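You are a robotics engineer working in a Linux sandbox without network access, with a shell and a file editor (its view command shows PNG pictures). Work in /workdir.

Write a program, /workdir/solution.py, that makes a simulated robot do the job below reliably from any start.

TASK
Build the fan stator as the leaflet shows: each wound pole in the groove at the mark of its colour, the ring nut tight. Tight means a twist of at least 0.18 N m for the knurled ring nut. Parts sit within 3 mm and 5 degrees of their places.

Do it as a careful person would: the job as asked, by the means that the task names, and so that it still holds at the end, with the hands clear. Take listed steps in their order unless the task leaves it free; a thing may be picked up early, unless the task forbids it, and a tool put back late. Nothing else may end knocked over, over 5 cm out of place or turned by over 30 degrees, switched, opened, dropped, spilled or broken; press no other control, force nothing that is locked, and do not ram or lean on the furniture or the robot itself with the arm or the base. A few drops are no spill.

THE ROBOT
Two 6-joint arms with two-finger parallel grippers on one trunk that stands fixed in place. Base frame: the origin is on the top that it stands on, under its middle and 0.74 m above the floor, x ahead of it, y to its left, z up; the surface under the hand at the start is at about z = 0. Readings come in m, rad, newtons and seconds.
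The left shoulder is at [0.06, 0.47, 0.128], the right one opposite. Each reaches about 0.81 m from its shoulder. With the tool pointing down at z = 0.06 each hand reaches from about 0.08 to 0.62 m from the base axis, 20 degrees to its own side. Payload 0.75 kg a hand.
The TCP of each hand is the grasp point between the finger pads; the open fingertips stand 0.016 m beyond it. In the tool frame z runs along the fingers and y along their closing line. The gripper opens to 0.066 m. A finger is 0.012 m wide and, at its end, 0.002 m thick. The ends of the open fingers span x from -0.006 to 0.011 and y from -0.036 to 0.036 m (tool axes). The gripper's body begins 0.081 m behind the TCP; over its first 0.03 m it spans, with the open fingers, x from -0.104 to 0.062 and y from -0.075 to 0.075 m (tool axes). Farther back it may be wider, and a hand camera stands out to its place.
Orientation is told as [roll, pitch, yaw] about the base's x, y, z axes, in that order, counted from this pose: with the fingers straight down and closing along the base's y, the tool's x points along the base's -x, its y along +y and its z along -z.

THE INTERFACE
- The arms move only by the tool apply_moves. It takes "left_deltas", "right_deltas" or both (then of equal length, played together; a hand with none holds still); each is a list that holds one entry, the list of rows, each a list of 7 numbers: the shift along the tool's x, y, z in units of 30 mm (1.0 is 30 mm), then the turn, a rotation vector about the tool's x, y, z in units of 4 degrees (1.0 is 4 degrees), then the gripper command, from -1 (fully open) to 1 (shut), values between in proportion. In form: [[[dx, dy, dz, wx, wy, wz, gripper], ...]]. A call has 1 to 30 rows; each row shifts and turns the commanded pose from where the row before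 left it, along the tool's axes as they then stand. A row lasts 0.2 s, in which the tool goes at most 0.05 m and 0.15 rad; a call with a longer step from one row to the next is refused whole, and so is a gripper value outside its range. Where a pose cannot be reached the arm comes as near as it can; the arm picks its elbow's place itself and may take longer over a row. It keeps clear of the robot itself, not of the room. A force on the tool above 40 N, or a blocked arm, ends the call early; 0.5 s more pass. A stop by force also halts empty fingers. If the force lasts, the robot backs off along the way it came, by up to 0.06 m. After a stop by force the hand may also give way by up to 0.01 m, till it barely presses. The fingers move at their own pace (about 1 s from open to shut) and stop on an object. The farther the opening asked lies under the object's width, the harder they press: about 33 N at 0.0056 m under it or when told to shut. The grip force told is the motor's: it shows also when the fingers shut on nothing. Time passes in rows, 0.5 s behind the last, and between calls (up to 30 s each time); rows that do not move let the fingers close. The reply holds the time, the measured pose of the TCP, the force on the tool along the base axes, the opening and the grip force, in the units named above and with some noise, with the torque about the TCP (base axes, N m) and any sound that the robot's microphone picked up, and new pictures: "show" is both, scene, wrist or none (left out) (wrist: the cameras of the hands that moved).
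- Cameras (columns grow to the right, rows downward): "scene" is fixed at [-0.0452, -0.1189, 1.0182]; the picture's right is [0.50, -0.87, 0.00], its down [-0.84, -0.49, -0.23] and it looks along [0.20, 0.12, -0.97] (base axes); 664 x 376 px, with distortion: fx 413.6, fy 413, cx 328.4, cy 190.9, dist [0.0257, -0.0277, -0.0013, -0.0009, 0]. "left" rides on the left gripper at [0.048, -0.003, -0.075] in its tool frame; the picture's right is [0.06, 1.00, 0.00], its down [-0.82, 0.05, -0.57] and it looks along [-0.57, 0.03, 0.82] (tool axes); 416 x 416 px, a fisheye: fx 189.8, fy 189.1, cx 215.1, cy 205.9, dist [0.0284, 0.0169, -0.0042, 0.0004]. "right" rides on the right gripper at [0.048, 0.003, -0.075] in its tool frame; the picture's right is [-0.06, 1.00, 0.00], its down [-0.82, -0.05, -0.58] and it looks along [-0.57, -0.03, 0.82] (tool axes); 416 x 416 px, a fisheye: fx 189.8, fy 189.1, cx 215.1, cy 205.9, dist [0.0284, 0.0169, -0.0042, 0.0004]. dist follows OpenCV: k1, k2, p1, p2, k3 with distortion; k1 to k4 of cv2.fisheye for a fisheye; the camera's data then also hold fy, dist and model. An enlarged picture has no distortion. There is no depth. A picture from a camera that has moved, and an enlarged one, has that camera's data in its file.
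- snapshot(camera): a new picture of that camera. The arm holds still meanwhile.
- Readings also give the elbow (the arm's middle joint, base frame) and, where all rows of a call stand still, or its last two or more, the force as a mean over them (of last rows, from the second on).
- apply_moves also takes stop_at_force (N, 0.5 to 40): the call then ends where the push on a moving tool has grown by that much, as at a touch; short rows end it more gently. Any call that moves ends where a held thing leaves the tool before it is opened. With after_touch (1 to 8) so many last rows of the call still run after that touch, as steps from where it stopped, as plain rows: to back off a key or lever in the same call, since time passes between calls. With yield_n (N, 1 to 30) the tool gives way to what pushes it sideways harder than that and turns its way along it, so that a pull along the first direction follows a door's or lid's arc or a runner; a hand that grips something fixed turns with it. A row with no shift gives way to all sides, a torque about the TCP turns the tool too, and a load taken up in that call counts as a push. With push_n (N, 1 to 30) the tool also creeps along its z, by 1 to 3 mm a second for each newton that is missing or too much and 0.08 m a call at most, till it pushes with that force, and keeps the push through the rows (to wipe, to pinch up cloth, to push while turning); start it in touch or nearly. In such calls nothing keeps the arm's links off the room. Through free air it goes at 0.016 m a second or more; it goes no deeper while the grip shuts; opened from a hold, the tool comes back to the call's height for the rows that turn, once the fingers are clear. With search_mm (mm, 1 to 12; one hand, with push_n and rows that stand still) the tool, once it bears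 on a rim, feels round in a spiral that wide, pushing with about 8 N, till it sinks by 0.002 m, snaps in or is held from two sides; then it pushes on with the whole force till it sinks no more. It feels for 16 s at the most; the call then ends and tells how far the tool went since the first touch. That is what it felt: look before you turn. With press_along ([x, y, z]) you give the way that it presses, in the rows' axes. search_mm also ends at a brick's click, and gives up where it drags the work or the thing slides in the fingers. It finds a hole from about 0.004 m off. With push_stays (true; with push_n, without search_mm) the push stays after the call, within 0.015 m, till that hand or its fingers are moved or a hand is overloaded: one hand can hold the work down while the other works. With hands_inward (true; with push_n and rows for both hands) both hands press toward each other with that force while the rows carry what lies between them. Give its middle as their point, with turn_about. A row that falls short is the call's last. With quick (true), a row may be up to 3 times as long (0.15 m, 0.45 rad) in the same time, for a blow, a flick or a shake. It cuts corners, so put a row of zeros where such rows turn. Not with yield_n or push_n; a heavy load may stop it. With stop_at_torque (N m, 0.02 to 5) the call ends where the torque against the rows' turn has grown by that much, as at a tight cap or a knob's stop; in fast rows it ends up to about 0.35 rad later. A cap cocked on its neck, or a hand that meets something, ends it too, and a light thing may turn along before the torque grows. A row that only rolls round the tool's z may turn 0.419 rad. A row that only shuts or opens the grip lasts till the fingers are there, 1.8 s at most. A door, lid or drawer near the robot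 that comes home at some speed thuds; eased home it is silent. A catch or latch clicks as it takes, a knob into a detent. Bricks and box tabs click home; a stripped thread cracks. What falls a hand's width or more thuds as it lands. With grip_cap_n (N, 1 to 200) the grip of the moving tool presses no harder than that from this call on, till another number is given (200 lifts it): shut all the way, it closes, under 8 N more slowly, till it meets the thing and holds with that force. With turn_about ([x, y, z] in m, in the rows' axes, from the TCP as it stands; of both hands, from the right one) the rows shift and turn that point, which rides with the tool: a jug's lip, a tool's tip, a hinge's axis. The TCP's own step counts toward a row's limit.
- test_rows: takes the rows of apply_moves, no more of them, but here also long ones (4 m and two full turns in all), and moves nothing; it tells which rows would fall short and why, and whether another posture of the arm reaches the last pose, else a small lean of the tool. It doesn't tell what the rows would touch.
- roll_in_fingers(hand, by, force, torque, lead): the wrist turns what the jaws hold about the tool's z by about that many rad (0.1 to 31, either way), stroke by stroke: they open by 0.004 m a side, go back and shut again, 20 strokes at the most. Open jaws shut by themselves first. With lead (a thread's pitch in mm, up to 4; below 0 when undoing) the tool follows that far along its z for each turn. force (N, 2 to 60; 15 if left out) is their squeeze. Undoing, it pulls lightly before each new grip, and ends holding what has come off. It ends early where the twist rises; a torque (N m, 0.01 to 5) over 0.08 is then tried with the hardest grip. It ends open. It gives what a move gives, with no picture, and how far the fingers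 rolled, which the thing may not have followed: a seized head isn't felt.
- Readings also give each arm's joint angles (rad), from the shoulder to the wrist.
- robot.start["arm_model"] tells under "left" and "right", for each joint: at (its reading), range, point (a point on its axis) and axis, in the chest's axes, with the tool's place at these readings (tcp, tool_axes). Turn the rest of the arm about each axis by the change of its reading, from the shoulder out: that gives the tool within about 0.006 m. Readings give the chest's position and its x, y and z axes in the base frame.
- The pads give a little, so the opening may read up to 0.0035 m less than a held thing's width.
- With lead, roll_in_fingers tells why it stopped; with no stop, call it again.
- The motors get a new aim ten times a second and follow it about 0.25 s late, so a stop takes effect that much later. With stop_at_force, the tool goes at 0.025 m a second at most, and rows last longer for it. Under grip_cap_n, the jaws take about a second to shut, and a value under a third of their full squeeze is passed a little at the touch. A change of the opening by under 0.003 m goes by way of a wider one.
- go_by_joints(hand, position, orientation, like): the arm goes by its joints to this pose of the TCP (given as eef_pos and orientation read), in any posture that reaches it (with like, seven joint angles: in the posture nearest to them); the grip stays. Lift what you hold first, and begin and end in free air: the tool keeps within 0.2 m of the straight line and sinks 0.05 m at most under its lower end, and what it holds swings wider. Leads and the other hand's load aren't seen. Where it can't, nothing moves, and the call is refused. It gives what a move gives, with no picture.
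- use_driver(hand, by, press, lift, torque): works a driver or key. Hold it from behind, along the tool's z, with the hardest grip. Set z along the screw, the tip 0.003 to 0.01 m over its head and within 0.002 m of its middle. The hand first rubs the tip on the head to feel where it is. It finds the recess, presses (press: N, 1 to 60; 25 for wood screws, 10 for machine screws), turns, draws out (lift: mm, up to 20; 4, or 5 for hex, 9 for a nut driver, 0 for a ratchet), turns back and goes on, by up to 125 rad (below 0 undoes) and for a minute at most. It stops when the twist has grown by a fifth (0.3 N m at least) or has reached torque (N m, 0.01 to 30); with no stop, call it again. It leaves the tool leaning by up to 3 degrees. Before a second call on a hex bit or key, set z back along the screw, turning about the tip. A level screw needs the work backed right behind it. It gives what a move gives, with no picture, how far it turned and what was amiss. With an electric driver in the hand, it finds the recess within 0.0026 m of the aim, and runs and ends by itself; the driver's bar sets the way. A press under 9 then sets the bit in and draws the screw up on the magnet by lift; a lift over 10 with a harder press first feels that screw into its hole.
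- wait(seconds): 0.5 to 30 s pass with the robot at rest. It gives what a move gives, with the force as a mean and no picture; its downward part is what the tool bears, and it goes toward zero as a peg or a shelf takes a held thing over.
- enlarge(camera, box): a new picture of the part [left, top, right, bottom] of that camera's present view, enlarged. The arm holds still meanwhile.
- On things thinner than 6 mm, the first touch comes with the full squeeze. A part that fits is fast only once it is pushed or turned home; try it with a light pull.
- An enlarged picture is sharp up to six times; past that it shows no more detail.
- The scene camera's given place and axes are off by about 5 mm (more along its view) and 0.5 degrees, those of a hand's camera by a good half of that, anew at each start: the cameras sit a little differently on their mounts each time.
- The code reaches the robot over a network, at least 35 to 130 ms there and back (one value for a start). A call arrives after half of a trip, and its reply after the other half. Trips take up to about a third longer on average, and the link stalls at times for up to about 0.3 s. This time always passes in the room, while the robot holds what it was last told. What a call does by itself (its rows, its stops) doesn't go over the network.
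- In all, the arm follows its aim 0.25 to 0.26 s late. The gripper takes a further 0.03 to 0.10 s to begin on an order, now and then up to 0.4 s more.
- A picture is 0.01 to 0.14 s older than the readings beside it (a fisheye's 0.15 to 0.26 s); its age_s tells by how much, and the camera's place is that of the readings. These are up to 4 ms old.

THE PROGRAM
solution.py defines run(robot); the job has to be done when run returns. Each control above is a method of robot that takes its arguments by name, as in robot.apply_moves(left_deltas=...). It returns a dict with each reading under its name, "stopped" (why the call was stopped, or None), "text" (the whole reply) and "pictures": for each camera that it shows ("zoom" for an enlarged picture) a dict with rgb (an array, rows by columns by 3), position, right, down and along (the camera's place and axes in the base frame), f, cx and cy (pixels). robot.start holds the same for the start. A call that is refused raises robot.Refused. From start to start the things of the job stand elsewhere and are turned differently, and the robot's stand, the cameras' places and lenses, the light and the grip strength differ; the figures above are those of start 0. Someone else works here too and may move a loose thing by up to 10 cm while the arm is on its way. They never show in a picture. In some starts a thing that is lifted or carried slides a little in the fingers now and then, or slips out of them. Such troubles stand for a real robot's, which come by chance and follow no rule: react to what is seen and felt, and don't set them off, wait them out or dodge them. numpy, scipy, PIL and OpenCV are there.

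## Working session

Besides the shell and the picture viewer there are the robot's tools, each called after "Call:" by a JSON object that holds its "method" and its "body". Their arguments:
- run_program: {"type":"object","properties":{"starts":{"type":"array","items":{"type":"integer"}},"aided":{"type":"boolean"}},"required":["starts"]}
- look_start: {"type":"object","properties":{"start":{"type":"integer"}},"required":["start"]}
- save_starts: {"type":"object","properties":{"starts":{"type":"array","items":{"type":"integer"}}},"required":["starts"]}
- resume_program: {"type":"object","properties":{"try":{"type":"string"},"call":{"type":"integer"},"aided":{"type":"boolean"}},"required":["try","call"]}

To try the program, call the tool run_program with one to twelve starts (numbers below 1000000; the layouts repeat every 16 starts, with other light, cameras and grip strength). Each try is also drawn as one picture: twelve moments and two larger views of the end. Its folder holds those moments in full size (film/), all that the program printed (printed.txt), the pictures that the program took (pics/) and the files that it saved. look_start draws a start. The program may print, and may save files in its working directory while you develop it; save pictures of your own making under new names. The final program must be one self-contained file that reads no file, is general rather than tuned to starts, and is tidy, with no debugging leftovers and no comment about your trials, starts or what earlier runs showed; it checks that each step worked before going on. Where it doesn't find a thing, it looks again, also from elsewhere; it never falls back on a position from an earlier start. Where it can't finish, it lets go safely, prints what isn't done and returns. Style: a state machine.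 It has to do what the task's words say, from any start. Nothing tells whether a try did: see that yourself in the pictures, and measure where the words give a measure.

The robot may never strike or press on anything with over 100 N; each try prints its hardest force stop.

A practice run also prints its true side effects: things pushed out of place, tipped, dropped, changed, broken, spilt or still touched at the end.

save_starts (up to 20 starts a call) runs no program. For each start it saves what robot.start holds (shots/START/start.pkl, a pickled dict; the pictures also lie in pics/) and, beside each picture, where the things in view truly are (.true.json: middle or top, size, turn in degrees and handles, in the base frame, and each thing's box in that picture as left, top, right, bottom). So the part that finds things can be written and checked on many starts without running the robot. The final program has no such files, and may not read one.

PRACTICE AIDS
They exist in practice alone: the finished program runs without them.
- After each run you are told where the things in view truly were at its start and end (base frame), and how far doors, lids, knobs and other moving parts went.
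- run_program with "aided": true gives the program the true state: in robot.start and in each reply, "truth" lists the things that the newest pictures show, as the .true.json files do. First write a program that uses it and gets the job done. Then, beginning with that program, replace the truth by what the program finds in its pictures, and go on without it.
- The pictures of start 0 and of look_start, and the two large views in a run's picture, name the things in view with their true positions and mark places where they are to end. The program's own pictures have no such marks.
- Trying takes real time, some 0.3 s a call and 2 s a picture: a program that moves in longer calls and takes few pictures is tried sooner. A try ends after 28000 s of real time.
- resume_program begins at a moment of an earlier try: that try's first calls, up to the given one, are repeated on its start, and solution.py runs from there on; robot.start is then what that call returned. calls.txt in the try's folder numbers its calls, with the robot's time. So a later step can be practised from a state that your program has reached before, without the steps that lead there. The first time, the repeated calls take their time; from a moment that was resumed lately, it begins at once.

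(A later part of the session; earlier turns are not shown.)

```bash
cd /workdir; cat src/g_bench.py src/f_calibration.py
```

```text
# ---------------------------------------------------------------- what is on the bench, and what a hand may not touch

BOARD_TOP = 8 * MM
BOARD, PLATE = slab(-100, 100, 85, -20, 8), slab(-70, 70, 70, -20, 12)
# The leaflet's frame lies in the middle of its foot; it leans back along x.
LEAFLET = Shape([([(x, y, z) for x, z in ((-2, 0), (195, 0), (108, 268), (125, 268)) for y in (-212, 212)], NOTHING)], 1e4)
MAST = Shape([(prism(circle(52, 12), -20, 62), NOTHING), (prism(circle(38, 12), 0, 104), NOTHING),
              (np.vstack([prism(circle(23, 12), 89, 90), prism(circle(23, 12), 499, 500) - 145 * X]), NOTHING)], 1e4)
PEDESTAL = Shape([(prism(circle(112, 8), -20, 22), NOTHING), (prism(circle(62, 12), 0, 150), NOTHING)], 1e4)
# The robot's own guard keeps the commanded hand out of this shape round the arm's foot.
GUARD = Shape([(prism([turn(Z * k * 90 * DEG)[:2, :2] @ (107, y) for k in range(4) for y in (-50, 50)], -20, 87), NOTHING),
               (prism(circle(75, 12), 0, 135), NOTHING)], 1e4)
# The wall with its window sill, the machine on the right and the tins at the back, from the middle of the bench.
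ROOM = Shape([(block(-900, 900, 100, 0, 1500) + 750 * Y, NOTHING), (block(-900, 150, 100, 433, 467) + 680 * Y, NOTHING),
              (block(-900, 50, 100, 0, 1500) - 830 * Y, NOTHING), (block(320, 900, 900, 0, 130), NOTHING)], 1e4)


def box_points(xs, ys, zs, spacing):
    """Points on the faces of a box, all in mm."""
    axes = [np.linspace(a, b, int((b - a) / spacing) + 2) for a, b in (xs, ys, zs)]
    points = np.array(list(itertools.product(*axes)))
    return points[((points == points.min(0)) | (points == points.max(0))).any(1)]


def finger_points():
    """Points round one finger, from its tip upward, in mm."""
    sections = np.array([(0, 5, 0, 1.5), (46, 23, 2, 20), (64, 31, 2, 22), (97, 23, 2, 23)], float)
    points = []
    for up in (0, 3, 7, 12, 18, 25, 33, 43, 54, 66, 80):
        half, inner, outer = (np.interp(up, sections[:, 0], column) for column in sections.T[1:])
        points += [(x, y, -up) for x in np.linspace(-half, half, 3 + int(half / 6)) for y in (inner, outer)]
    return np.array(points)


FINGER_POINTS = finger_points() * MM
BODY_POINTS = np.vstack([box_points((-27, 25), (-77, 77), (-121, -95), 20), box_points((33, 62), (-13, 13), (-106, -88), 16),
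                         box_points((-124, -48), (-36, 36), (-164, -114), 27),
                         box_points((-48, 48), (-48, 48), (-246, -156), 50)]) * MM
BODY_CORNERS = BODY_POINTS[ConvexHull(BODY_POINTS).vertices]
ELBOW_POINTS = np.vstack([box_points((-15, 75), (-53, 53), (200, 308), 60),
                          [(x, y, 317) for x in range(-15, 76, 18) for y in (-47, 47)]]) * MM


def hand_points(opening):
    """Points on a hand, in the tool's frame, and the room that each is to keep."""
    finger = FINGER_POINTS + Y * opening / 2
    points = np.vstack([finger, finger * (1, -1, 1), BODY_POINTS])
    return points, np.minimum(1.5 * MM - 0.06 * points[:, 2], 8 * MM)


def rod_gap(points, start, end, radius):
    along = end - start
    share = np.clip(((points - start) * along).sum(-1) / (along * along).sum(-1), 0, 1)
    return norm(points - start - share[..., None] * along) - radius


class Part:
    """A pole, the ring or the nut: its pose on the bench, in the hand (hold) and on the hub (seat)."""

    def __init__(self, kind, frame, seen_from):
        self.kind, self.name, self.frame, self.seen_from = kind, NAMES[kind], frame, seen_from
        self.hold = self.seat = None

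    @property
    def shape(self):
        return SHAPES[self.kind]

    @property
    def middle(self):
        return apply(self.frame, self.shape.centre)


class Bench:
    """The robot's map of the bench."""
    CELL = 4 * MM
    GRID = raster(330, CELL) + (0.25, 0, 4 * MM)

    def __init__(self, arms, hub):
        self.arms, self.hub, self.parts, self.boards = arms, hub, [], []
        self.plate = np.eye(4)
        self.centre_on_hub()
        self.green, self.pale, self.olive = np.zeros((3,) + self.GRID.shape[:2], np.float32)

    def centre_on_hub(self):
        """Takes the hub's place as the middle of the bench, with the leaflet close behind it till that is seen."""
        self.middle = self.hub[:3, 3].copy()
        self.leaflet = shift(self.middle + 0.115 * X)

    def move_hub(self, hub):
        self.hub = hub
        for part in self.parts:
            if part.seat is not None:
                part.frame = hub @ part.seat

    def filled(self):
        """The numbers of the grooves that hold a pole."""
        seats = [part.seat for part in self.parts if part.shape is POLE and part.seat is not None]
        return tuple(sorted(round(np.arctan2(seat[1, 0], seat[0, 0]) / PITCH) % GROOVES for seat in seats))

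    def paint(self, view):
        """Notes from a wide picture where the bench is green, where a board or paper lies, and where the hub's plate."""
        sight = self.GRID - view.frame[:3, 3]
        pixels = view.project(self.GRID)
        weight = np.float32((norm(sight) < 0.55) * view.inside(pixels, 12) * (unit(sight)[..., 2] / norm(sight)) ** 2)
        (warm, yellow), light = cv2.split(sample(view.chroma, pixels)), sample(view.rgb[..., 1], pixels)
        green = (warm < -0.04) & (np.abs(yellow - 0.045) < 0.05) & (light > 35)
        grey = ~green & (np.abs(warm) < 0.04) & (light > 0.6 * np.median(np.r_[light[green & (weight > 0)], 100]))
        self.green += weight * green
        self.pale += weight * (grey & (np.abs(yellow) < 0.04))
        self.olive += weight * (~green & (np.abs(warm) < 0.04) & (np.abs(yellow - 0.07) < 0.04))

    def rectangle(self, inside, outside, size, yaws, allowed):
        """The pose, and its score, at which a rectangle's rim best parts two kinds of cells."""
        local = raster(2 * int(norm(size) / 2 / self.CELL) + 11, self.CELL)
        found = []
        for yaw in yaws:
            beyond = (np.abs(local @ turn(Z * yaw))[..., :2] - np.array(size) / 2).max(-1)
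            score = 0
            for cells, side in ((inside, -1), (outside, 1)):
                rim = np.clip(side * beyond / self.CELL + 0.5, 0, 1) * (np.abs(beyond) < 18 * MM)
                score = score + cv2.filter2D(cells, -1, np.float32(rim / rim.sum() / 2), borderType=cv2.BORDER_CONSTANT)
            score = np.where(allowed, score, -1)
            found.append((score.max(), yaw, *self.GRID.reshape(-1, 3)[score.argmax(), :2]))
        score, yaw, x, y = max(found)
        return pose(turn(Z * yaw), (x, y, 0)), score

    def shares(self):
        """For each cell, from -1 to 1, how green it is and how pale."""
        seen = np.maximum(self.green + self.pale + self.olive, 1e-3)
        return (2 * self.green / seen - 1) * (seen > 1e-3), (self.pale - self.green) / seen

    def outline_leaflet(self):
        green, offset = self.shares()[0], self.GRID - self.middle
        ahead = (offset[..., 0] > 0.15) & (norm(offset) < 0.4)
        strip, score = self.rectangle(-green, green, (0.19, 0.42), np.arange(-24, 25, 1.5) * DEG, ahead)
        if score > 0.3:
            self.leaflet = strip @ shift(-0.095 * X)

    def outline_flats(self):
        (green, pale), offset = self.shares(), self.GRID - self.hub[:3, 3]
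        plate = self.rectangle(-green, green, (0.14, 0.14), np.arange(0, 90, 3) * DEG, norm(offset) < 7 * MM)[0]
        self.plate = pose(self.hub[:3, :3].T @ plate[:3, :3])
        behind = apply(inverse(self.leaflet), self.GRID)
        pale[(behind[..., 0] > 0) & (np.abs(behind[..., 1]) < 0.21 + behind[..., 0])] = 0
        self.boards = []
        for _ in range(2):
            board, fit = self.rectangle(pale, -pale, (0.2, 0.17), np.arange(0, 180, 2) * DEG, norm(offset) < 0.45)
            if fit > 0.45:
                self.boards.append(board)
                pale[norm(self.GRID - board[:3, 3]) < 0.13] = 0

    def flats(self):
        return [(PLATE, self.hub @ self.plate)] + [(BOARD, board) for board in self.boards]

    def obstacles(self, but=None):
        """Shapes with their poses, other than the flat things that parts lie on."""
        return ([(HUB, self.hub), (LEAFLET, self.leaflet), (ROOM, shift(self.middle)), (MAST, np.eye(4))]
                + [(PEDESTAL, shift(arm.shoulder * (1, 1, 0))) for arm in self.arms]
                + [(part.shape, part.frame) for part in self.parts if part is not but])

    def floor_gap(self, points):
        return np.min([points[..., 2]] + [shape.gap(apply(inverse(frame), points)) for shape, frame in self.flats()], 0)

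    def gap(self, points, but=None):
        return np.min([shape.gap(apply(inverse(frame), points)) for shape, frame in self.obstacles(but)], 0)

    def clearance(self, arm, joints, opening, but=None, load=None, floor=0.0, alone=False):
        """For each posture, the room to spare round the arm and the load's points.

        The floor counts as raised by floor; alone leaves the other arm out, as if it were parked.
        The elbow strays far less from its path than the hand, so its room counts fourfold.
        """
        upper, fore, tcp = arm.links(joints)
        tool = tcp @ shift(arm.tips)
        local, room = hand_points(opening)
        count = len(local)
        if load is not None:
            local, room = np.vstack([local, load]), np.r_[room, np.full(len(load), 3 * MM)]
        hand = local @ tool[:, :3, :3].swapaxes(1, 2) + tool[:, None, :3, 3]
        elbow = arm.shoulder + (upper @ UPPER_ARM)[:, None]
        outer = hand[:, (local[:, 2] < -0.07) & (local[:, 2] > -0.17)]
        own = np.minimum(rod_gap(outer, elbow, elbow + 0.22 * fore[:, None, :, 2], 0.022),
                         rod_gap(outer, arm.shoulder, elbow, 0.045))
        told = arm.forward(joints - arm.offsets)
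        guarded = local[:count] @ told[:, :3, :3].swapaxes(1, 2) + (told[:, None, :3, 3] - arm.shoulder * (1, 1, 0))
        own = np.minimum(own.min(1), GUARD.gap(guarded).min(1) - 2 * MM)
        bracket = arm.shoulder + ELBOW_POINTS @ upper.swapaxes(1, 2)
        forearm = elbow + np.linspace(0.06, 0.26, 5)[:, None] * fore[:, None, :, 2]
        points = np.concatenate([hand, bracket, forearm], 1)
        room = np.r_[room, np.full(len(ELBOW_POINTS), 6 * MM), np.full(5, 0.022)]
        gaps = [self.gap(points, but), self.floor_gap(points - floor * Z)]
        for other in self.arms:
            if other is not arm and not alone:
                axes, _, end = other.links(other.joints)
                chain = other.shoulder, other.shoulder + axes @ UPPER_ARM, *apply(end, [-HAND * Z, -0.05 * Z])
                gaps += [rod_gap(points, a, b, radius) for a, b, radius in zip(chain, chain[1:], (0.07, 0.06, 0.13))]
        worth = np.r_[np.ones(len(local)), np.full(len(ELBOW_POINTS), 4), np.ones(5)]
        return np.minimum(((np.min(gaps, 0) - room) * worth).min(1), own)

    def route(self, arm, goal, margin=0.012):
        """Postures that take the arm and its load clear of everything to the goal, or None."""
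        part = arm.load
        load = part and apply(part.hold, part.shape.corners[::4])
        opening = max(arm.opening, arm.opening_asked)

        def spare(joints):
            return self.clearance(arm, joints, opening, part, load, floor=0.045)

        def passable(a, b):
            joints = np.linspace(a, b, int(np.abs(b - a) @ (14, 14, 12, 7, 7, 4)) + 3)
            need = np.minimum(margin, np.minimum(*(end - 2 * MM + 5 * margin * np.abs(joints - q).max(1) for q, end in ends)))
            return all((spare(joints[k::3]) > need[k::3]).all() for k in (1, 2, 0))

        start = arm.joints
        ends = list(zip((start, goal), spare(np.array([start, goal]))))
        if passable(start, goal):
            return [goal]
        chance = np.random.default_rng(0)
        upward = np.array([0, -0.6, -0.4, 0, 0.5, 0])
        reached = [[start], [goal]]
        for size in np.linspace(0.1, 0.9, 60):
            via = start + (goal - start) * chance.uniform(-0.1, 1.1, 6) + size * (upward + chance.normal(0, 0.5, 6))
            if not arm.allows(via) or spare(via[None])[0] < margin:
                continue
            for side in (0, 1):
                if passable(reached[side][0], via):
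                    for far in reached[1 - side][:5]:
                        if passable(via, far):
                            way = [far, via, goal] if side else [via, far, goal]
                            return [q for q in way[:2] if q is not start and q is not goal] + [goal]
                    reached[side].append(via)
        return self.route(arm, goal, 0.003) if margin > 0.003 else None
# ---------------------------------------------------------------- the hub as the yardstick of both arms

class Calibration:
    """Finds the hub's place, the joints' offsets and the cameras' seats from pictures of the hub."""
    DOUBT = np.r_[0.03, 0.02, 0.02, 0.05, 0.05, 0.05, [0.003] * 3, [0.006] * 3]

    def __init__(self, arms, hub):
        self.arms, self.hub, self.sightings = arms, hub, []
        self.values = np.zeros(24)

    def add(self, arm, seen):
        """Takes in a pose of the hub in the camera's frame."""
        self.sightings.append((self.arms.index(arm), arm.reading, seen))
        first = self.hub

        def settings(x):
            return x[:24].reshape(2, 12), nudged(first, np.r_[x[24:26], 0, 0, 0, x[26]])

        def misses(x):
            values, hub = settings(x)
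            out = [(values / self.DOUBT).ravel(), x[24:]]
            for index, reading, frame in self.sightings:
                one = self.arms[index]
                camera = one.tcp(reading + values[index, :6]) @ nudged(one.mount_given, values[index, 6:])
                out.append(difference(camera @ frame, hub, 0.03 * Z) / np.repeat([1 * MM, 0.3 * DEG], 3))
            return np.concatenate(out)

        x = least_squares(misses, np.r_[self.values, 0, 0, 0], loss="soft_l1", f_scale=2, x_scale=0.01, max_nfev=12).x
        values, self.hub = settings(x)
        self.values = x[:24]
        for one, value in zip(self.arms, values):
            one.offsets, one.mount = value[:6], nudged(one.mount_given, value[6:])
```

```bash
cd /workdir; cat src/i_planner.py
```

```text
# ---------------------------------------------------------------- choosing grasps and moves

# How far above its seat each part leaves the fingers, and at what height it first meets the hub.
LET_GO = {POLE: 0.0, RING: 6.5 * MM, NUT: 13.5 * MM}
FIRST_TOUCH = {POLE: 20 * MM, RING: 25 * MM, NUT: 15 * MM}
# At this height a part is lined up; a pole then clears the bobbins of its neighbours.
LINE_UP = {POLE: 38 * MM, RING: 37 * MM, NUT: 27 * MM}
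RING_SEAT, NUT_SEAT = HUB_TOP, HUB_TOP + 10 * MM
MOST_LEAN = 62 * DEG
# A round part that lies upside down is turned over in two quarter turns, by way of a stand on its rim.
TURNING_TILT = 48
RIM_RESTS = [heading(yaw * DEG) for yaw in range(0, 360, 40)]

# A grasp's frame is the tool's in the part's; only a firm one serves for fitting the part to the hub.
Grasp = collections.namedtuple("Grasp", "frame width opening cost firm")
# A move takes the part to its seat, given in the hub's frame, or else to a stand on the bench.
Move = collections.namedtuple("Move", "cost arm part grasp stand seat")


def grasps_of(shape, centre, width, tilts, reaches, firm_tilts=(), shun=None):
    """Grasps that close along the y of the frame centre, tilted about it, by (depth, rise, cost) of the fingertips."""
    grasps = []
    for flip, tilt, (depth, rise, extra), margin in itertools.product((0, np.pi), tilts, reaches, (14 * MM, 8 * MM)):
        frame = centre @ pose(turn(Y * tilt * DEG), rise * MM * Z) @ tool_down(flip, -depth * MM * Z)
        opening = min(width + margin, WIDEST)
        points = apply(inverse(frame), shape.points)
        if shun and shun.gap(apply(frame, fingers(width).corners)).min() < 2.6 * MM:
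            continue
        if all(fingers(gap).gap(points).min() > 1.4 * MM for gap in (width + 4 * MM, opening)):
            firm = tilt in firm_tilts and rise == 0
            if firm and shape is NUT:
                frame = frame @ shift(FINGERTIPS * X)
            awkward = min(abs(tilt), 45) / 100 + 0.6 * (margin < 10 * MM) + 0.5 * (shape is POLE and firm and flip > 0)
            grasps.append(Grasp(frame, width, opening, extra + awkward, firm))
    return grasps


def all_grasps():
    """A pole is held by its terminal block or, only to shift it, over its body; ring and nut by their rims."""
    terminal, tilts, around = shift(np.array([47.4, 0, 38]) * MM), range(-90, 91, 15), range(0, 360, 15)
    reaches = [(5.5, 0, 0), (4.3, 0, 0.1), (3, 0, 0.2), (3, 2.5, 0.5), (0, 1.5, 0.8), (2, 5, 1.0)]
    plain = [(3, 0, 0.2), (0.5, 0, 0.5)]
    pole = (grasps_of(POLE, terminal, 11.6 * MM, tilts, reaches, (0, 15, 30), BOBBIN)
            + grasps_of(POLE, terminal @ pose(turn(Z * 90 * DEG)), 14 * MM, tilts, reaches, shun=BOBBIN)
            + grasps_of(POLE, pose(turn(X * 90 * DEG), np.array([46.5, 0, 22.5]) * MM), 45 * MM, around, plain)
            + grasps_of(POLE, pose(turn(Z * 90 * DEG), np.array([39.6, 0, 15]) * MM), 38.2 * MM, around, plain)
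            + grasps_of(POLE, shift(np.array([30.3, 0, 15]) * MM), 17.8 * MM, range(-165, 0, 15), [(4, 0, 0.4), (2, 0, 0.7)]))
    ring, nut = [], []
    for across in (turn(Z * yaw * DEG) for yaw in range(0, 180, 20)):
        for grasps, shape, width, depth, firm in ((ring, RING, 54 * MM, 2, (0, -15, 15)), (nut, NUT, 27.8 * MM, 3, (0,))):
            centre, rise = pose(across, shape.centre), 8.7 - shape.centre[2] / MM
            grasps += grasps_of(shape, centre, width, firm + (-30, 30, -90, 90, 180), [(depth, 0, 0), (0, 0, 0.4)], firm)
            for side, tilt in ((1, TURNING_TILT), (-1, 180 - TURNING_TILT)):
                grasps += grasps_of(shape, centre, width, (-tilt, tilt), [(3, side * rise, 0.2)])
    return {POLE: pole, RING: ring, NUT: nut}


def over_floor(tools):
    """Whether the hand's body stays off the bench at these frames of the tool."""
    return (tools[..., 2, :3] @ BODY_CORNERS.T).min(-1) + tools[..., 2, 3] > 8 * MM


def rests(shape):
    """Those of a shape's own directions that can point upward when it rests on the bench."""
    return POLE_RESTS if shape is POLE else [Z, -Z] + RIM_RESTS


def resting(shape, up, yaw, spot):
    """The pose of a shape that rests on the spot with this direction of its own upward."""
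    rotation = turn(Z * yaw) @ (swing(up, Z) if up[2] > -1 else turn(X * np.pi))
    return pose(rotation, spot - rotation @ shape.centre * (1, 1, 0) - Z * (shape.corners @ up).min())


def spun_like(frame, other):
    """The pose of a round part, spun about its own axis to be most like the other."""
    return pose(swing(other[:3, 2], frame[:3, 2]) @ other[:3, :3], frame[:3, 3])


def centred(hold, grasp):
    """A part's pose in the tool's frame once the closing fingers have pushed it to their middle."""
    return shift(-Y * apply(hold, grasp.frame[:3, 3])[1]) @ hold


class Planner:
    """Finds the next move: to the seat if one grasp serves at both ends, else by way of a stand on the bench."""

    def __init__(self, bench, arms):
        self.bench, self.arms, self.grasps = bench, arms, all_grasps()
        self.failed = []

    def seats(self, kind):
        """The free places of this kind, each as the list of its poses in the hub's frame."""
        if kind not in MARKS:
            return [[pose(turn(Z * yaw * DEG), Z * (RING_SEAT if kind == COPPER else NUT_SEAT)) for yaw in range(0, 360, 30)]]
        free = [k for k in range(MARKS.index(kind), GROOVES, 3) if k not in self.bench.filled()]
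        return [[pose(turn(Z * PITCH * k), DISC_TOP * Z)] for k in free]

    def stands(self, part, ups=(Z,)):
        """Poses in which the part can be put down on a free and flat spot, and what speaks against each."""
        bench = self.bench
        spots = (raster(31, 25 * MM) + bench.middle * (1, 1, 0)).reshape(-1, 3)
        spots = spots[(spots[:, 0] > 0.06) & (spots[:, 0] < bench.middle[0] + 0.12)]
        rim = np.array(circle(part.shape.radius + 4 * MM, 12)) @ np.eye(2, 3)
        heights = 20 * MM - bench.floor_gap(spots[:, None] + rim + 20 * MM * Z)
        spots[:, 2] = heights.max(1)
        room = bench.gap(spots + 20 * MM * Z, part) - part.shape.radius
        chosen = (np.ptp(heights, axis=1) < 0.5 * MM) & (room > 12 * MM)
        costs = 2 * norm(spots - part.middle) + 2 * norm(spots - bench.middle) + 30 * np.maximum(0.04 - room, 0)
        chosen &= costs <= np.sort(np.r_[costs[chosen], np.full(1001, np.inf)])[1000 // len(ups)]
        turns = np.array([resting(part.shape, up, yaw * DEG, np.zeros(3)) for up in ups for yaw in range(0, 360, 30)])
        frames = np.repeat(turns[None], chosen.sum(), 0)
        frames[..., :3, 3] += spots[chosen, None]
        return frames.reshape(-1, 4, 4), np.repeat(costs[chosen], len(turns))

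    def efforts(self, arm, frames, grasps):
        """For each pose of a part and each grasp, how awkward it is for the arm; infinite where out of reach."""
        tools = np.asarray(frames)[:, None] @ np.reshape([grasp.frame for grasp in grasps], (-1, 4, 4))
        lean = np.arccos(np.clip(-tools[..., 2, 2], -1, 1))
        costs = np.full(lean.shape, np.inf)
        near = (lean < MOST_LEAN) & (norm(tools[..., :3, 3] - arm.shoulder) < 0.82)
        near[near] = over_floor(tools[near])
        joints = arm.solve(arm.stages(tools[near]))
        room = np.minimum(joints - arm.limits[0], arm.limits[1] - joints).min((1, 2))
        usable = (room > 0.03) & (np.ptp(joints, axis=1).max(1) < 0.7)
        costs[near] = np.where(usable, 1.5 * lean[near] ** 2 + 3 * np.maximum(0.3 - room, 0), np.inf)
        return costs

    def crowding(self, arm, part, frame, grasp, placing=False):
        """How little room the hand has for this grasp of the part at this pose; infinite where it has none."""
        joints = arm.solve(arm.stages(frame @ grasp.frame))
        floor = np.clip(self.bench.floor_gap(apply(frame, part.shape.corners)).min(), -4 * MM, 2 * MM)
        opening = min(grasp.opening, grasp.width + 8 * MM) if placing else grasp.opening
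        spare = self.bench.clearance(arm, joints, opening, part, floor=floor, alone=True)
        return np.inf if spare.min() < 0 or spare[2:].min() < 4 * MM else max(0, 1 - spare.min() / (5 * MM))

    def allows(self, arm, part, frame, grasp):
        return np.isfinite(self.efforts(arm, [frame], [grasp])[0, 0]) and np.isfinite(self.crowding(arm, part, frame, grasp))

    def repeats(self, arm, tool):
        """How often the arm has failed at about this frame of the tool."""
        return sum(one is arm and norm(difference(tool, other) * np.repeat([15, 1], 3)) < 0.4 for one, other in self.failed)

    def picks(self, arm, part, frame, firm):
        """The best grasps, with their costs, by which the arm can take the part from this pose."""
        grasps = [grasp for grasp in self.grasps[part.shape] if grasp.firm or not firm]
        costs = self.efforts(arm, [frame], grasps)[0] + [grasp.cost for grasp in grasps]
        picks, served = [], []
        for index in np.argsort(costs)[:np.isfinite(costs).sum()]:
            grasp = grasps[index]
            key = tuple(grasp.frame[:3, :3].round(2).ravel())
            cost = np.inf if key in served else costs[index] + self.crowding(arm, part, frame, grasp)
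            if np.isfinite(cost):
                served.append(key)
                picks.append((cost + 1.5 * self.repeats(arm, frame @ grasp.frame), grasp))
        return picks

    def transfers(self, arm, part, picks, goals, costs=0.0):
        """Yields cost, grasp and the goal's number for the ways to put the part down, the likely best first."""
        totals = self.efforts(arm, goals, [grasp for _, grasp in picks]) + [cost for cost, _ in picks] + np.reshape(costs, (-1, 1))
        for index in np.argsort(totals, axis=None)[:min(np.isfinite(totals).sum(), 400)]:
            goal, pick = np.unravel_index(index, totals.shape)
            cost = totals[goal, pick] + self.crowding(arm, part, goals[goal], picks[pick][1], placing=True)
            if np.isfinite(cost):
                yield cost, picks[pick][1], goal

    def release_poses(self, part, seats):
        return self.bench.hub @ shift(LET_GO[part.shape] * Z) @ np.array(seats)

    def direct(self, part, frame, places):
        """For each place, the best move of the part from this pose to it, or None."""
        picks = [(arm, self.picks(arm, part, frame, True)) for arm in self.arms]
        moves = []
        for seats in places:
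            ways = [Move(cost, arm, part, grasp, None, seats[goal]) for arm, own in picks for cost, grasp, goal in
                    itertools.islice(self.transfers(arm, part, own, self.release_poses(part, seats)), 3)]
            moves.append(min(ways, key=lambda move: move.cost, default=None))
        return moves

    def staged(self, part, frame, places):
        """A move to an upright stand from which the part can go straight to one of the places, or None."""
        stands, costs = self.stands(part)
        firm = [grasp for grasp in self.grasps[part.shape] if grasp.firm and grasp.cost < 0.9]
        ends = self.release_poses(part, sum(places, []))
        costs += np.min([(self.efforts(arm, stands, firm) + self.efforts(arm, ends, firm).min(0)
                          + [grasp.cost for grasp in firm]).min(1) for arm in self.arms], 0)
        return self.aside(part, frame, stands, costs, lambda stand: any(self.direct(part, stand, places)))

    def twice_staged(self, part, frame, places):
        """A move to a stand, on any side of the part, from which it can be stood upright, or None."""
        stands, costs = self.stands(part, rests(part.shape))
        onward = {tuple(grasp.frame[:3, :3].round(2).ravel()): grasp for grasp in self.grasps[part.shape]
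                  if grasp.frame[2, 2] < -np.cos(MOST_LEAN) and over_floor(grasp.frame)}
        costs += np.concatenate([np.min([self.efforts(arm, some, list(onward.values())).min(1) for arm in self.arms], 0)
                                 for some in np.array_split(stands, 8)])
        return self.aside(part, frame, stands, costs, lambda stand: self.staged(part, stand, places))

    def aside(self, part, frame, stands, costs, leads_on):
        """The best move to one of the stands that passes the test, or None."""
        moves = []
        for arm in self.arms:
            tried = []
            for cost, grasp, goal in self.transfers(arm, part, self.picks(arm, part, frame, False), stands, costs):
                if len(tried) == 8:
                    break
                if all(norm(difference(stands[goal], other) * np.repeat([20, 1], 3)) > 0.9 for other in tried):
                    tried.append(stands[goal])
                    if leads_on(stands[goal]):
                        moves.append(Move(cost, arm, part, grasp, stands[goal], None))
                        break
        return min(moves, key=lambda move: move.cost, default=None)

    def any_stand(self, arm, part, grasp):
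        """A stand, upright if may be, for a part that the arm holds by this grasp, or None."""
        for ups in ([Z], POLE_RESTS[1:]) if part.shape is POLE else ([Z], RIM_RESTS, [-Z]):
            stands, costs = self.stands(part, ups)
            for _, _, goal in self.transfers(arm, part, [(0, grasp)], stands, costs):
                if not self.repeats(arm, stands[goal] @ grasp.frame):
                    return stands[goal]
        return None

    def next_move(self, parts):
        """The next move toward the hub for one of these parts, all of one kind, or None."""
        places = self.seats(parts[0].kind)
        table = [self.direct(part, part.frame, places) for part in parts]
        pairings = [[row[k] for row, k in zip(table, order)] for order in itertools.permutations(range(len(places)), len(parts))]
        moves = min(pairings, key=lambda pairing: sum(move.cost if move else 8 for move in pairing))
        if any(moves):
            return min(filter(None, moves), key=lambda move: move.cost)
        staged = (plan(part, part.frame, places) for plan in (self.staged, self.twice_staged) for part in parts)
        return next(filter(None, staged), None)

    def hinders(self, other, parts):
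        """Whether there would be a move for one of the parts if the other were not there."""
        self.bench.parts.remove(other)
        move = self.next_move(parts)
        self.bench.parts.append(other)
        return move is not None

    def clearing_move(self, parts):
        """A move that only takes a neighbour, or one of these parts, to a handier place; None if there is none."""
        gaps = {other: min(norm(other.middle - part.middle) for part in parts)
                for other in self.bench.parts if other.seat is None and other not in parts}
        near = sorted((other for other in gaps if gaps[other] < 0.17), key=gaps.get)
        in_the_way = [other for other in near[:4] if self.hinders(other, parts)]
        for part in in_the_way + parts + [other for other in near if gaps[other] < 0.075]:
            stands, costs = self.stands(part, rests(part.shape))
            places = stands[:, :3, 3]
            costs += 8 * np.min([np.abs(norm(places - arm.shoulder) - 0.38) for arm in self.arms], 0)
            costs += np.where(np.min([norm(places - one.middle) for one in parts], 0) < 0.14, 9, 0) + (stands[:, 2, 2] < 0.9)
            move = self.aside(part, part.frame, stands, costs, lambda stand: True)
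            if move:
                return move
        return None
```

```bash
cd /workdir; cat src/h_lookout.py
```

```text
# ---------------------------------------------------------------- keeping the map true

class Lookout:
    """Looks through the cameras and enters what they show in the map."""

    def __init__(self, bench):
        self.bench, self.poles = bench, PoleFinder()

    def screens(self, eye, point, parts):
        """Those of the parts, and of the fingers, that may hide the surroundings of the point from the camera."""
        to_camera = inverse(eye.camera)
        return eye.screens() + [(part.shape, to_camera @ part.frame) for part in parts if norm(part.middle - point) < 0.15]

    def sight_hub(self, eye):
        """The bare hub's pose in the frame of a camera that may be some degrees off, or None."""
        view = eye.close_up(self.bench.hub[:3, 3], 0.09)
        frame = view and hub_by_marks(view, inverse(view.frame) @ self.bench.hub)
        if frame is None:
            return None
        fit = Fit(view, HUB, screens=eye.screens())
        frame = fit.refine(frame)
        return frame if fit.quality > 0.3 and (view.frame @ frame)[2, 2] > np.cos(12 * DEG) else None

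    def search_hub(self, eye):
        """Finds the hub anywhere in the middle of the bench; returns whether it did."""
        before = self.bench.hub
        view = eye.close_up(before[:3, 3], 0.24)
        if view is None:
            return False
        self.bench.move_hub(guess_hub(view, before, self.bench.filled()))
        if not self.track_hub(eye, (0.02, 0.1)):
            self.bench.move_hub(before)
            return False
        hub, lens = self.bench.hub, eye.camera[:3, 3]
        foot = lens + (hub[:3, 3] - lens) * lens[2] / (lens[2] - hub[2, 3])
        self.bench.move_hub(pose(swing(hub[:3, 2], Z) @ hub[:3, :3], foot))
        return True

    def track_hub(self, eye, slack=(0.004, 0.02)):
        """Corrects the hub's pose from a close picture; returns whether the hub is about where it was."""
        bench = self.bench
        view = eye.close_up(apply(bench.hub, DISC_TOP * Z), 0.076)
        if view is None:
            return False
        others = [part for part in bench.parts if part.seat is None or part.shape is not POLE]
        fit = Fit(view, assembly(bench.filled()), screens=self.screens(eye, bench.hub[:3, 3], others))
        frame = fit.refine(fit.slide(inverse(view.frame) @ bench.hub, 7 * MM), (9, 6, 4, 3, 2, 2), slack)
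        if fit.quality > 0.26:
            bench.move_hub(view.frame @ frame)
        return fit.quality > 0.26

    def spot_hub(self, eye):
        """Corrects the hub's pose, also where it has been pushed aside; returns whether it showed."""
        return self.track_hub(eye) or self.search_hub(eye) and self.track_hub(eye)

    def part_fit(self, eye, part):
        """A fit for a close picture of the part, and the reaches that narrow it down; None where it's out of sight."""
        view = eye.close_up(part.middle, part.shape.radius + 7 * MM)
        if view is None:
            return None, None
        others = [other for other in self.bench.parts if other is not part]
        screens = self.screens(eye, part.middle, others) + [(HUB_CORE, inverse(view.frame) @ self.bench.hub)]
        scale = view.focus[0] / norm(part.middle - view.frame[:3, 3]) * MM
        return Fit(view, part.shape, part.kind, screens), np.maximum(np.array([2, 1.5, 1.1, 0.8, 0.55, 0.4, 0.35]) * scale, 1.5)

    def track(self, eye, part):
        """Corrects a part's pose from a close picture; returns whether the part is about where it was."""
        fit, reaches = self.part_fit(eye, part)
        if fit is None:
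            return False
        frame = fit.refine(fit.slide(inverse(eye.camera) @ part.frame, 6 * MM), reaches)
        if fit.quality > 0.25:
            part.frame = eye.camera @ frame
        return fit.quality > 0.25

    def height_over(self, eye, part, seat):
        """How far above its seat a part shows in its groove or on the shaft; None where it doesn't show there."""
        before, base = part.frame, self.bench.hub @ seat
        part.frame = base @ shift(8 * MM * Z)
        fit, reaches = self.part_fit(eye, part)
        part.frame = before
        if fit is None:
            return None
        if part.shape is NUT:
            fit.shape = NUT_FACE
        frames = [inverse(eye.camera) @ base @ shift(height * MM * Z) for height in np.arange(-1.5, 20, 1.5)]
        play = raster(5, 0.4 * MM).reshape(-1, 3) @ frames[0][:3, :3].T
        scores = np.array([fit.scan(frame, play, reaches[4]) for frame in frames])
        level, move = np.unravel_index(scores.argmax(), scores.shape)
        frame = eye.camera @ fit.refine(shift(play[move]) @ frames[level], reaches[3:], (0.001, 0.02))
        if fit.quality < (0.28 if part.shape is NUT else 0.22):
            return None
        part.frame = frame
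        return (inverse(base) @ frame)[2, 3]

    def seatings(self, eye, parts):
        """For each of these fitted parts that shows, its height over its seat and its twist in the groove."""
        found = {}
        for part in parts:
            if part.shape is not POLE:
                height = self.height_over(eye, part, part.seat)
                if height is not None:
                    found[part] = height, 0.0
            elif self.track(eye, part):
                frame = inverse(self.bench.hub @ part.seat) @ part.frame
                found[part] = apply(frame, POLE.centre)[2] - POLE.centre[2], turn_vector(frame[:3, :3])[2]
        return found

    def track_load(self, arm, doubt, guided=None):
        """Measures how the part sits in the fingers; returns whether it showed there.

        It counts as unmoved but for the doubt, or as guided to that pose, unless it fits clearly better otherwise.
        """
        part = arm.load
        fit, reaches = self.part_fit(arm, part)
        tool, pads = inverse(arm.camera) @ arm.tool, apply(inverse(part.hold), -3 * MM * Z)
        kept = fit.refine(tool @ part.hold, reaches[1:], (doubt, doubt / 0.05), pads)
        found = [(1.1 * fit.evidence, fit.quality, kept)]
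        if guided is not None:
            frame = fit.refine(fit.slide(inverse(arm.camera) @ guided, 2 * MM), reaches[2:], (0.002, 0.02))
            found.append((1.25 * fit.evidence, fit.quality, frame))
        slides = np.array([(x, 0, z) for x in np.arange(-6, 6.1, 0.5) for z in np.arange(-3, 9, 1.5)]) * MM @ tool[:3, :3].T
        for angles in (np.arange(-9, 10, 3), np.r_[-48:-11:4, 12:49:4]):
            pivoted = [nudged(kept, np.r_[0, 0, 0, tool[:3, 1] * angle * DEG], pads) for angle in angles]
            scores = np.array([fit.scan(frame, slides, reaches[4]) for frame in pivoted])
            ranking = np.argsort(-scores.max(1))[:2]
            for index in ranking:
                frame = fit.refine(shift(slides[scores[index].argmax()]) @ pivoted[index], reaches[2:], (0.003, 0.1), pads)
                found.append((fit.evidence, fit.quality, frame))
            if max(quality for _, quality, _ in found) > 0.27 and abs(angles[ranking[0]]) < 9:
                break
        _, quality, frame = max(found, key=lambda entry: entry[0])
        if quality > 0.18:
            part.hold = inverse(tool) @ frame
            part.frame = arm.tool @ part.hold
        return quality > 0.18

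    def examine(self, eye, kind, point, known=None):
        """The pose of a part of this kind that lies near the point, or None."""
        view = eye.close_up(point, SHAPES[kind].radius + 12 * MM)
        if view is None:
            return None
        if kind in MARKS:
            frame, score = self.poles.find(view, kind, point, known)
            convincing = score > 0.8
        else:
            screens = eye.screens() + [(HUB_CORE, inverse(view.frame) @ self.bench.hub)]
            frame, score = find_round(view, SHAPES[kind], point, known, screens)
            convincing = score > (0.32 if kind == COPPER or known is not None or abs(frame[2, 2]) > 0.7 else 0.42)
        if not convincing:
            return None
        corners = apply(frame, SHAPES[kind].corners)
        ground = DISC_TOP * (norm((corners - self.bench.hub[:3, 3])[:, :2]) < MARK_RADIUS)
        return frame if -0.015 < (corners[:, 2] - ground).min() < 0.07 else None

    def taken(self, part, frame):
        """Whether another part is where this pose would put the part."""
        return any(norm(apply(frame, part.shape.centre) - other.middle) < (20 if POLE in (part.shape, other.shape) else 8) * MM
                   for other in self.bench.parts if other is not part)

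    def revisit(self, eye, part):
        """Examines a loose part anew; returns whether it is still there."""
        frame = self.examine(eye, part.kind, part.middle, part.frame)
        if frame is None or self.taken(part, frame):
            return self.track(eye, part)
        part.frame, part.seen_from = frame, norm(part.middle - eye.camera[:3, 3])
        return True

    def check_on(self, eye, part):
        """Brings the map up to date for a loose part and its surroundings."""
        near = [other for other in self.bench.parts
                if other is not part and other.seat is None and norm(other.middle - part.middle) < 0.075]
        if not self.revisit(eye, part):
            self.bench.parts.remove(part)
        for other in near:
            self.revisit(eye, other)
        self.look(eye, 0.3)

    def strays(self, view, kind, reach):
        """Places on the bench or the hub where the picture has this kind's colour and the map has nothing."""
        bench, lens = self.bench, view.frame[:3, 3]
        masks = [(np.uint8((view.share(kind) > 0.5) & (norm(view.chroma) > 0.095)), 70)]
        if kind == COPPER and kind in self.missing():
            masks.append((np.uint8(view.share(BLACK) > 0.5), 700))
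        known = [apply(part.frame, part.shape.centre + (part.shape.corners - part.shape.centre) * 1.2) for part in bench.parts
                 if part.seat is None or part.kind == kind or kind == COPPER or part.kind == YELLOW and kind == BRASS]
        known += [apply(bench.hub, mark + raster(3, 12 * MM).reshape(-1, 3)) for mark in MARK_PLACES]
        places = []
        for mask, least in masks:
            for corners in known:
                if apply(inverse(view.frame), corners)[:, 2].min() > 0:
                    cv2.fillConvexPoly(mask, cv2.convexHull(view.project(corners).round().astype(np.int32)), 0)
            _, _, stats, middles = cv2.connectedComponentsWithStats(cv2.morphologyEx(mask, cv2.MORPH_CLOSE, np.ones((3, 3))))
            for area, pixel in sorted(zip(stats[1:, cv2.CC_STAT_AREA], middles[1:]), key=lambda blob: -blob[0])[:60]:
                ray = view.ray(pixel)
                for ground, radius in ((4 * MM, np.inf), (HUB_TOP, 0.06), (HUB_TOP + 17 * MM, 0.035)):
                    distance = (SHAPES[kind].centre[2] + ground - lens[2]) / min(ray[2], -1e-3)
                    point = lens + distance * ray
                    to_leaflet = inverse(bench.leaflet)
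                    printed = LEAFLET.cast(apply(to_leaflet, lens), (to_leaflet[:3, :3] @ ray)[None])[0][0] < distance + 0.04
                    if (0 < distance < reach and least < area * (distance / view.focus[0] / MM) ** 2 < 4000 and not printed
                            and (np.abs(point - bench.middle)[:2] < (0.36, 0.62)).all()
                            and norm((point - bench.hub[:3, 3])[:2]) < radius):
                        places.append(point)
        return places

    def look(self, eye, reach=0.45):
        """Takes a wide picture and examines whatever the map doesn't explain or knows only from afar."""
        view, parts = eye.snapshot(), self.bench.parts
        if isinstance(eye, Arm):
            self.bench.paint(view)
        for part in parts:
            if part.seat is None and part.hold is None and norm(part.middle - view.frame[:3, 3]) < part.seen_from - 0.12:
                self.revisit(eye, part)
        for kind in SHAPES:
            tried = []
            for point in self.strays(view, kind, reach):
                explained = [part.middle for part in parts if part.seat is None or kind not in self.missing()]
                if any(norm(point - other) < 28 * MM for other in tried + explained):
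                    continue
                tried.append(point)
                frame = self.examine(eye, kind, point)
                if frame is not None:
                    self.enter(view, Part(kind, frame, norm(point - view.frame[:3, 3])))
        return view

    def enter(self, view, new):
        """Adds a part; where that makes one too many, the one that has left its place goes."""
        parts = self.bench.parts
        if self.taken(new, new.frame):
            return
        alike = [part for part in parts if part.kind == new.kind]
        if len(alike) == LEAFLET_STEPS.count(new.kind):
            share = view.share(new.kind)

            def presence(part):
                pixels = view.project(part.middle + raster(12, 3 * MM))
                return sample(share, pixels).mean() + 0.1 * (1 - view.inside(pixels).mean()) + 0.3 * norm(part.middle - new.middle)

            parts.remove(min(alike, key=lambda part: presence(part) + (part.hold is not None)))
        parts.append(new)

    def missing(self):
        kinds = [part.kind for part in self.bench.parts]
        return [kind for kind in SHAPES if kinds.count(kind) < LEAFLET_STEPS.count(kind)]
```

```bash
cd /workdir; sed -n 1,330p src/m_job.py
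```

```text
# ---------------------------------------------------------------- the job

# Places that the survey looks at, from the middle of the bench and mirrored for the right side.
SURVEY_PLACES = [(0.10, 0.25), (-0.13, 0.20), (0.0, 0.40), (-0.1, 0.0), (0.22, 0.35), (-0.25, 0.3), (0.05, 0.1)]
# The last joint's angle at the start of a stroke on the nut, and the stroke's length (rad).
STROKE_START, STROKE = -2.7, 5.4
# Twists in N m. The nut gets an ample one, or else all that the pads can give before they slip.
TIGHT_TWIST, AMPLE_TWIST, WRIST_FRICTION = 0.18, 0.29, 0.05
# A nut that sinks below this height over its seat without being turned is upside down: the thread takes it one way only.
LOWEST_BEARING = 8 * MM
MOST_TRIES = 32


class Job:
    """A state machine: each state is a method that returns the next state, or None at the end."""

    def __init__(self, robot):
        self.robot, self.scene = robot, Eye(robot, "scene")
        self.arms = [Arm(robot, side) for side in ("left", "right")]
        self.bench = Bench(self.arms, shift(0.25 * X))
        self.lookout, self.planner = Lookout(self.bench), None
        self.chance = np.random.default_rng(0)
        self.busy = list(self.arms)
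        self.move, self.resume = None, self.find_hub
        self.tries = self.fittings = self.searches = self.inspections = 0
        self.nut_heights, self.nut_twists = [], []
        self.hub_lost = False

    def step(self, state):
        try:
            return state()
        except (Halted, self.robot.Refused) as trouble:
            print("An arm was held up:", trouble)
            self.tries += 1
            return self.recover if self.tries < MOST_TRIES else self.give_up("the arms are held up again and again")

    # ------------------------------------------------------------ moves

    def reach(self, arm, frames, costs=0.0):
        """Takes the arm to the nearest of these tool frames that it can get to; returns whether there was one."""
        joints = arm.solve(np.array(frames))
        costs = np.where(arm.allows(joints), costs + np.abs(joints - arm.joints) @ (1, 1, 1, 0.4, 0.4, 0.25), np.inf)
        order = np.argsort(costs)[:min(80, np.isfinite(costs).sum())]
        if len(order):
            order = order[self.bench.clearance(arm, joints[order], WIDEST, arm.load, floor=0.05) > 0.01]
        return any(self.travel(arm, joints[index]) for index in order[:3])

    def travel(self, arm, joints):
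        way = arm.allows(joints, -0.06) and self.bench.route(arm, joints)
        if way:
            arm.follow(way)
        return bool(way)

    def park(self, arm):
        places = [tool_down(yaw * DEG, (0.34, arm.outward * y, 0.19)) for y in (0.42, 0.36) for yaw in range(-180, 180, 45)]
        parked = self.reach(arm, places, np.repeat([0, 1], 8))
        if parked and arm in self.busy:
            self.busy.remove(arm)
        return parked

    def take_turn(self, arm):
        """Clears the middle of the bench for this arm."""
        for other in self.busy[:]:
            if other is not arm and other in self.arms:
                self.park(other)
        if arm and arm not in self.busy:
            self.busy.append(arm)

    def overlook(self, arm, point, distance, whim=0.0):
        """Aims the hand's camera at the point from above; the whim makes it pick another side each time."""
        leans = np.array([(0, 20), (0, 5), (0, 35), (0, -10), (20, 20), (-20, 20)])
        frames = arm.sightlines(point, distance, leans)
        self.take_turn(arm)
        arm.opening_asked = WIDEST
        slant = np.tile(norm(leans - leans[0]) / 30, len(frames) // len(leans))
        return self.reach(arm, frames, slant + whim * self.chance.random(len(frames)))

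    def nearest_arm(self, point):
        return min(self.arms, key=lambda arm: norm(arm.shoulder - point))

    def withdraw(self, arm, opening):
        """Opens the fingers, draws them back from the part and raises the hand."""
        arm.let_go(opening)
        for frame in arm.stages(arm.tool)[1:3]:
            arm.glide(frame, 0.008, free=False)

    def sight_load(self, doubt=0.2 * MM, guided=None):
        """Measures how the part sits in the hand; returns whether it is there and held as it was taken."""
        arm = self.move.arm
        return self.move.grasp.width - arm.opening < 6 * MM and self.lookout.track_load(arm, doubt, guided)

    # ------------------------------------------------------------ getting to know the place

    def find_hub(self):
        right = self.arms[1]
        for arm in self.arms:
            arm.synchronise()
        found = self.lookout.search_hub(self.scene)
        for attempt in range(4):
            if not found:
                self.bench.middle[1] = -0.1
                self.overlook(right, self.bench.hub[:3, 3] - 0.05 * Y * attempt, 0.33, attempt)
                found = self.lookout.search_hub(right) or self.lookout.search_hub(self.scene)
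        if not found:
            return self.give_up("the hub stand was not found")
        self.bench.centre_on_hub()
        self.resume = self.clear_arms
        return self.clear_arms

    def clear_arms(self):
        for arm in self.arms[::-1] + self.arms[1:]:
            if arm in self.busy:
                self.park(arm)
        for arm in self.busy:
            print(f"The {arm.name} arm has no room to unfold and stays where it is.")
        self.arms = [arm for arm in self.arms if arm not in self.busy]
        self.resume = self.calibrate
        return self.calibrate if self.arms else self.give_up("no arm can move")

    def calibrate(self):
        calibration = Calibration(self.bench.arms, self.bench.hub)
        for arm in self.arms:
            self.take_turn(arm)
            leans = np.array(list(itertools.product((-20, 0, 20), (-5, 15, 35))))
            visited, count, tips_found = [], 0, False
            while count < 6 and len(visited) < 12:
                frames = arm.sightlines(apply(self.bench.hub, DISC_TOP * Z), 0.24 if count else 0.27, leans)
                apart = [norm((arm.solve(frames) - joints) * (2, 2, 2, 1, 1, 0.5)) for joints in visited]
                if not self.reach(arm, frames, -6 * np.min(apart, 0) if visited else 0):
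                    break
                visited.append(arm.joints)
                seen = self.lookout.sight_hub(arm)
                if seen is not None:
                    calibration.add(arm, seen)
                    self.bench.hub = calibration.hub
                    count += 1
                if count >= 4:
                    self.bench.paint(arm.snapshot())
                    tips_found = arm.find_fingertips() if count == 6 or not tips_found else True
            if count < 3:
                return self.give_up(f"the {arm.name} camera could not be calibrated")
        self.bench.centre_on_hub()
        self.bench.outline_leaflet()
        self.planner, self.resume = Planner(self.bench, self.arms), self.survey
        return self.survey

    def survey(self):
        for number, (x, y) in enumerate(SURVEY_PLACES):
            for side in (-1, 1) if number % 2 == 0 else (1, -1):
                point = self.bench.middle + (x, side * y, 0)
                arm = self.nearest_arm(point)
                wanted = self.lookout.missing() or (number < 2 and not self.searches)
                if wanted and self.overlook(arm, point, 0.3, self.searches):
                    self.lookout.look(arm)
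        self.bench.outline_leaflet()
        self.bench.outline_flats()
        self.searches += 1
        self.resume = self.choose
        return self.choose

    def refind_hub(self):
        """Looks from several sides for a hub stand that is no longer where it was."""
        self.tries += 1
        for whim in range(4):
            if whim == 1:
                self.take_turn(None)
                self.lookout.search_hub(self.scene)
            arm = self.nearest_arm(self.bench.hub[:3, 3])
            if self.overlook(arm, self.bench.hub[:3, 3], 0.28, whim) and self.lookout.spot_hub(arm):
                self.hub_lost = False
                self.lookout.look(arm)
                return self.choose
        return self.give_up("the hub stand is no longer to be found")

    # ------------------------------------------------------------ fetching a part

    def choose(self):
        if self.hub_lost:
            return self.refind_hub
        parts = self.bench.parts
        seated = collections.Counter(part.kind for part in parts if part.seat is not None)
        kind = next((kind for kind in LEAFLET_STEPS if seated[kind] < LEAFLET_STEPS.count(kind)), None)
        if kind is None:
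            return self.inspect if self.nut_done else self.visit_nut
        if kind == COPPER and not self.inspections:
            return self.inspect
        self.tries += 1
        loose = [part for part in parts if part.kind == kind and part.seat is None]
        if self.tries > MOST_TRIES:
            return self.give_up(f"a {NAMES[kind]} could not be " + ("brought to the hub" if loose else "found"))
        if not loose:
            self.tries += 6
            return self.survey
        if kind == BRASS and (np.array(self.misfit(loose[0], shift(NUT_SEAT * Z))) < (4 * MM, 20 * MM, 6 * DEG)).all():
            loose[0].seat = inverse(self.bench.hub) @ loose[0].frame
            return self.visit_nut
        self.move, self.fittings, self.nut_heights = self.planner.next_move(loose), 0, []
        if self.move:
            return self.approach
        self.tries += 6
        for part in loose:
            arm = self.nearest_arm(part.middle)
            if self.overlook(arm, part.middle, 0.2, 1.5):
                self.lookout.check_on(arm, part)
        loose = [part for part in loose if part in parts]
        self.move = loose and (self.planner.next_move(loose) or self.planner.clearing_move(loose))
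        return self.approach if self.move else self.choose

    def approach(self):
        _, arm, part, grasp, _, _ = self.move
        self.take_turn(arm)
        arm.opening_asked = grasp.opening
        planned = part.frame @ grasp.frame
        if not self.travel(arm, arm.solve(arm.stages(planned)[2])):
            self.planner.failed.append((arm, planned))
            return self.choose
        self.lookout.check_on(arm, part)
        if part not in self.bench.parts:
            return self.choose
        if part.shape is not POLE:
            part.frame = spun_like(part.frame, planned @ inverse(grasp.frame))
        moved = difference(part.frame @ grasp.frame, planned)
        unchanged = norm(moved[:3]) < 18 * MM and norm(moved[3:]) < 12 * DEG
        return self.grasp if unchanged and self.planner.allows(arm, part, part.frame, grasp) else self.choose

    def grasp(self):
        _, arm, part, grasp, _, _ = self.move
        arm.glide(arm.stages(part.frame @ grasp.frame)[1])
        planned = part.frame @ grasp.frame
        if not self.lookout.track(arm, part) or norm(difference(part.frame @ grasp.frame, planned)[:3]) > 9 * MM:
            arm.glide(arm.stages(planned)[2])
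            return self.choose
        arm.close_in(part.frame @ grasp.frame)
        arm.grip(0, grip_cap_n=200)
        if not -4.5 * MM < arm.opening - grasp.width < 3 * MM:
            self.planner.failed.append((arm, planned))
            self.withdraw(arm, grasp.opening)
            return self.choose
        arm.take(part, centred(inverse(arm.tool) @ part.frame, grasp))
        arm.glide(arm.stages(arm.tool)[3], 0.008)
        if not self.sight_load(1.5 * MM):
            self.planner.failed.append((arm, planned))
            return self.put_aside
        return self.carry if self.move.stand is None else self.set_down

    def lose(self):
        """Looks for a part that has slipped out of the fingers."""
        _, arm, part, grasp, _, _ = self.move
        print(f"The {part.name} has slipped out of the fingers.")
        self.bench.parts.remove(part)
        arm.let_go(grasp.opening)
        arm.rise_to(0.11)
        arm.grip(WIDEST)
        if self.move.seat is not None and self.misfit(part, self.move.seat)[0] < 15 * MM:
            self.bench.parts.append(part)
            return self.check_seat
        self.lookout.look(arm)
        for point in (part.middle, self.bench.middle):
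            if self.lookout.missing() and self.overlook(arm, point * (1, 1, 0), 0.26):
                self.lookout.look(arm)
        return self.choose

    def put_aside(self):
        """Lifts a part that can't go where it was meant to, and finds a stand for it."""
        arm, part = self.move.arm, self.move.part
        if arm.opening < 1 * MM:
            return self.lose
        self.tries += 1
        arm.rise_to(arm.tool[2, 3] + SHAFT_TOP + 5 * MM - apply(part.frame, part.shape.corners)[:, 2].min())
        self.sight_load()
        stand = self.planner.any_stand(arm, part, self.move.grasp._replace(frame=inverse(part.hold)))
        if stand is None or self.tries > MOST_TRIES:
            return self.give_up(f"the {part.name} could not be put down")
        self.move = self.move._replace(stand=stand, seat=None)
        return self.set_down

    def set_down(self):
        _, arm, part, grasp, stand, _ = self.move
        if not self.travel(arm, arm.solve(arm.stages(stand @ inverse(part.hold))[3])):
            self.planner.failed.append((arm, stand @ inverse(part.hold)))
            return self.put_aside
        if not self.sight_load() and arm.opening < 1 * MM:
            return self.lose
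        self.lookout.look(arm, 0.25)
        if self.bench.gap(apply(stand, part.shape.corners), part).min() < 4 * MM:
            return self.put_aside
        arm.glide(shift(8 * MM * Z) @ stand @ inverse(part.hold))
        arm.press(3)
        self.withdraw(arm, min(grasp.opening, grasp.width + 12 * MM))
        self.lookout.check_on(arm, part)
        return self.choose

    # ------------------------------------------------------------ fitting a part to the hub

    def aim(self, height):
        """The tool's frame that puts the held part this far above its seat."""
        part = self.move.part
        play = 0.5 * MM * X * (part.shape is POLE)
        return self.bench.hub @ self.move.seat @ shift(play + height * Z) @ inverse(part.hold)

    def misfit(self, part, seat):
        """How far a part's inner end lies beside its seat, how far above it, and by what angle it is off."""
        frame = inverse(self.bench.hub @ seat) @ part.frame
        if part.shape is not POLE:
            return norm(frame[:2, 3]), frame[2, 3], np.arccos(min(frame[2, 2], 1))
        off = apply(frame, DOVETAIL) - DOVETAIL
        return norm(off[:2] - (0.4 * MM, 0)), off[2], norm(turn_vector(frame[:3, :3]))

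    def measure(self):
        """Measures hub and held part from one place; returns whether both are as the move needs them."""
        _, arm, part, _, _, seat = self.move
        self.hub_lost = not self.lookout.spot_hub(arm)
        height = self.misfit(part, seat)[1]
        guided = self.bench.hub @ seat @ shift(height * Z) if height < FIRST_TOUCH[part.shape] - 5 * MM else None
        return not self.hub_lost and self.sight_load(guided=guided)

    def carry(self):
        arm, part = self.move.arm, self.move.part
        height = LET_GO[part.shape] + LIFT
        if part.shape is NUT:
            ahead = arm.solve(self.aim(height))[5] * arm.signs[5] - STROKE_START
            self.move = self.move._replace(seat=self.move.seat @ pose(turn(Z * np.nan_to_num(ahead))))
        return self.align if self.travel(arm, arm.solve(self.aim(height))) and self.measure() else self.put_aside

    def align(self):
        """Brings the part over its seat, till the pictures show it there."""
        arm, part = self.move.arm, self.move.part
        self.fittings += 1
        height = LINE_UP[part.shape]
        if self.fittings > 4 or not arm.allows(arm.solve(np.array([self.aim(height), self.aim(0)])), -0.06).all():
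```

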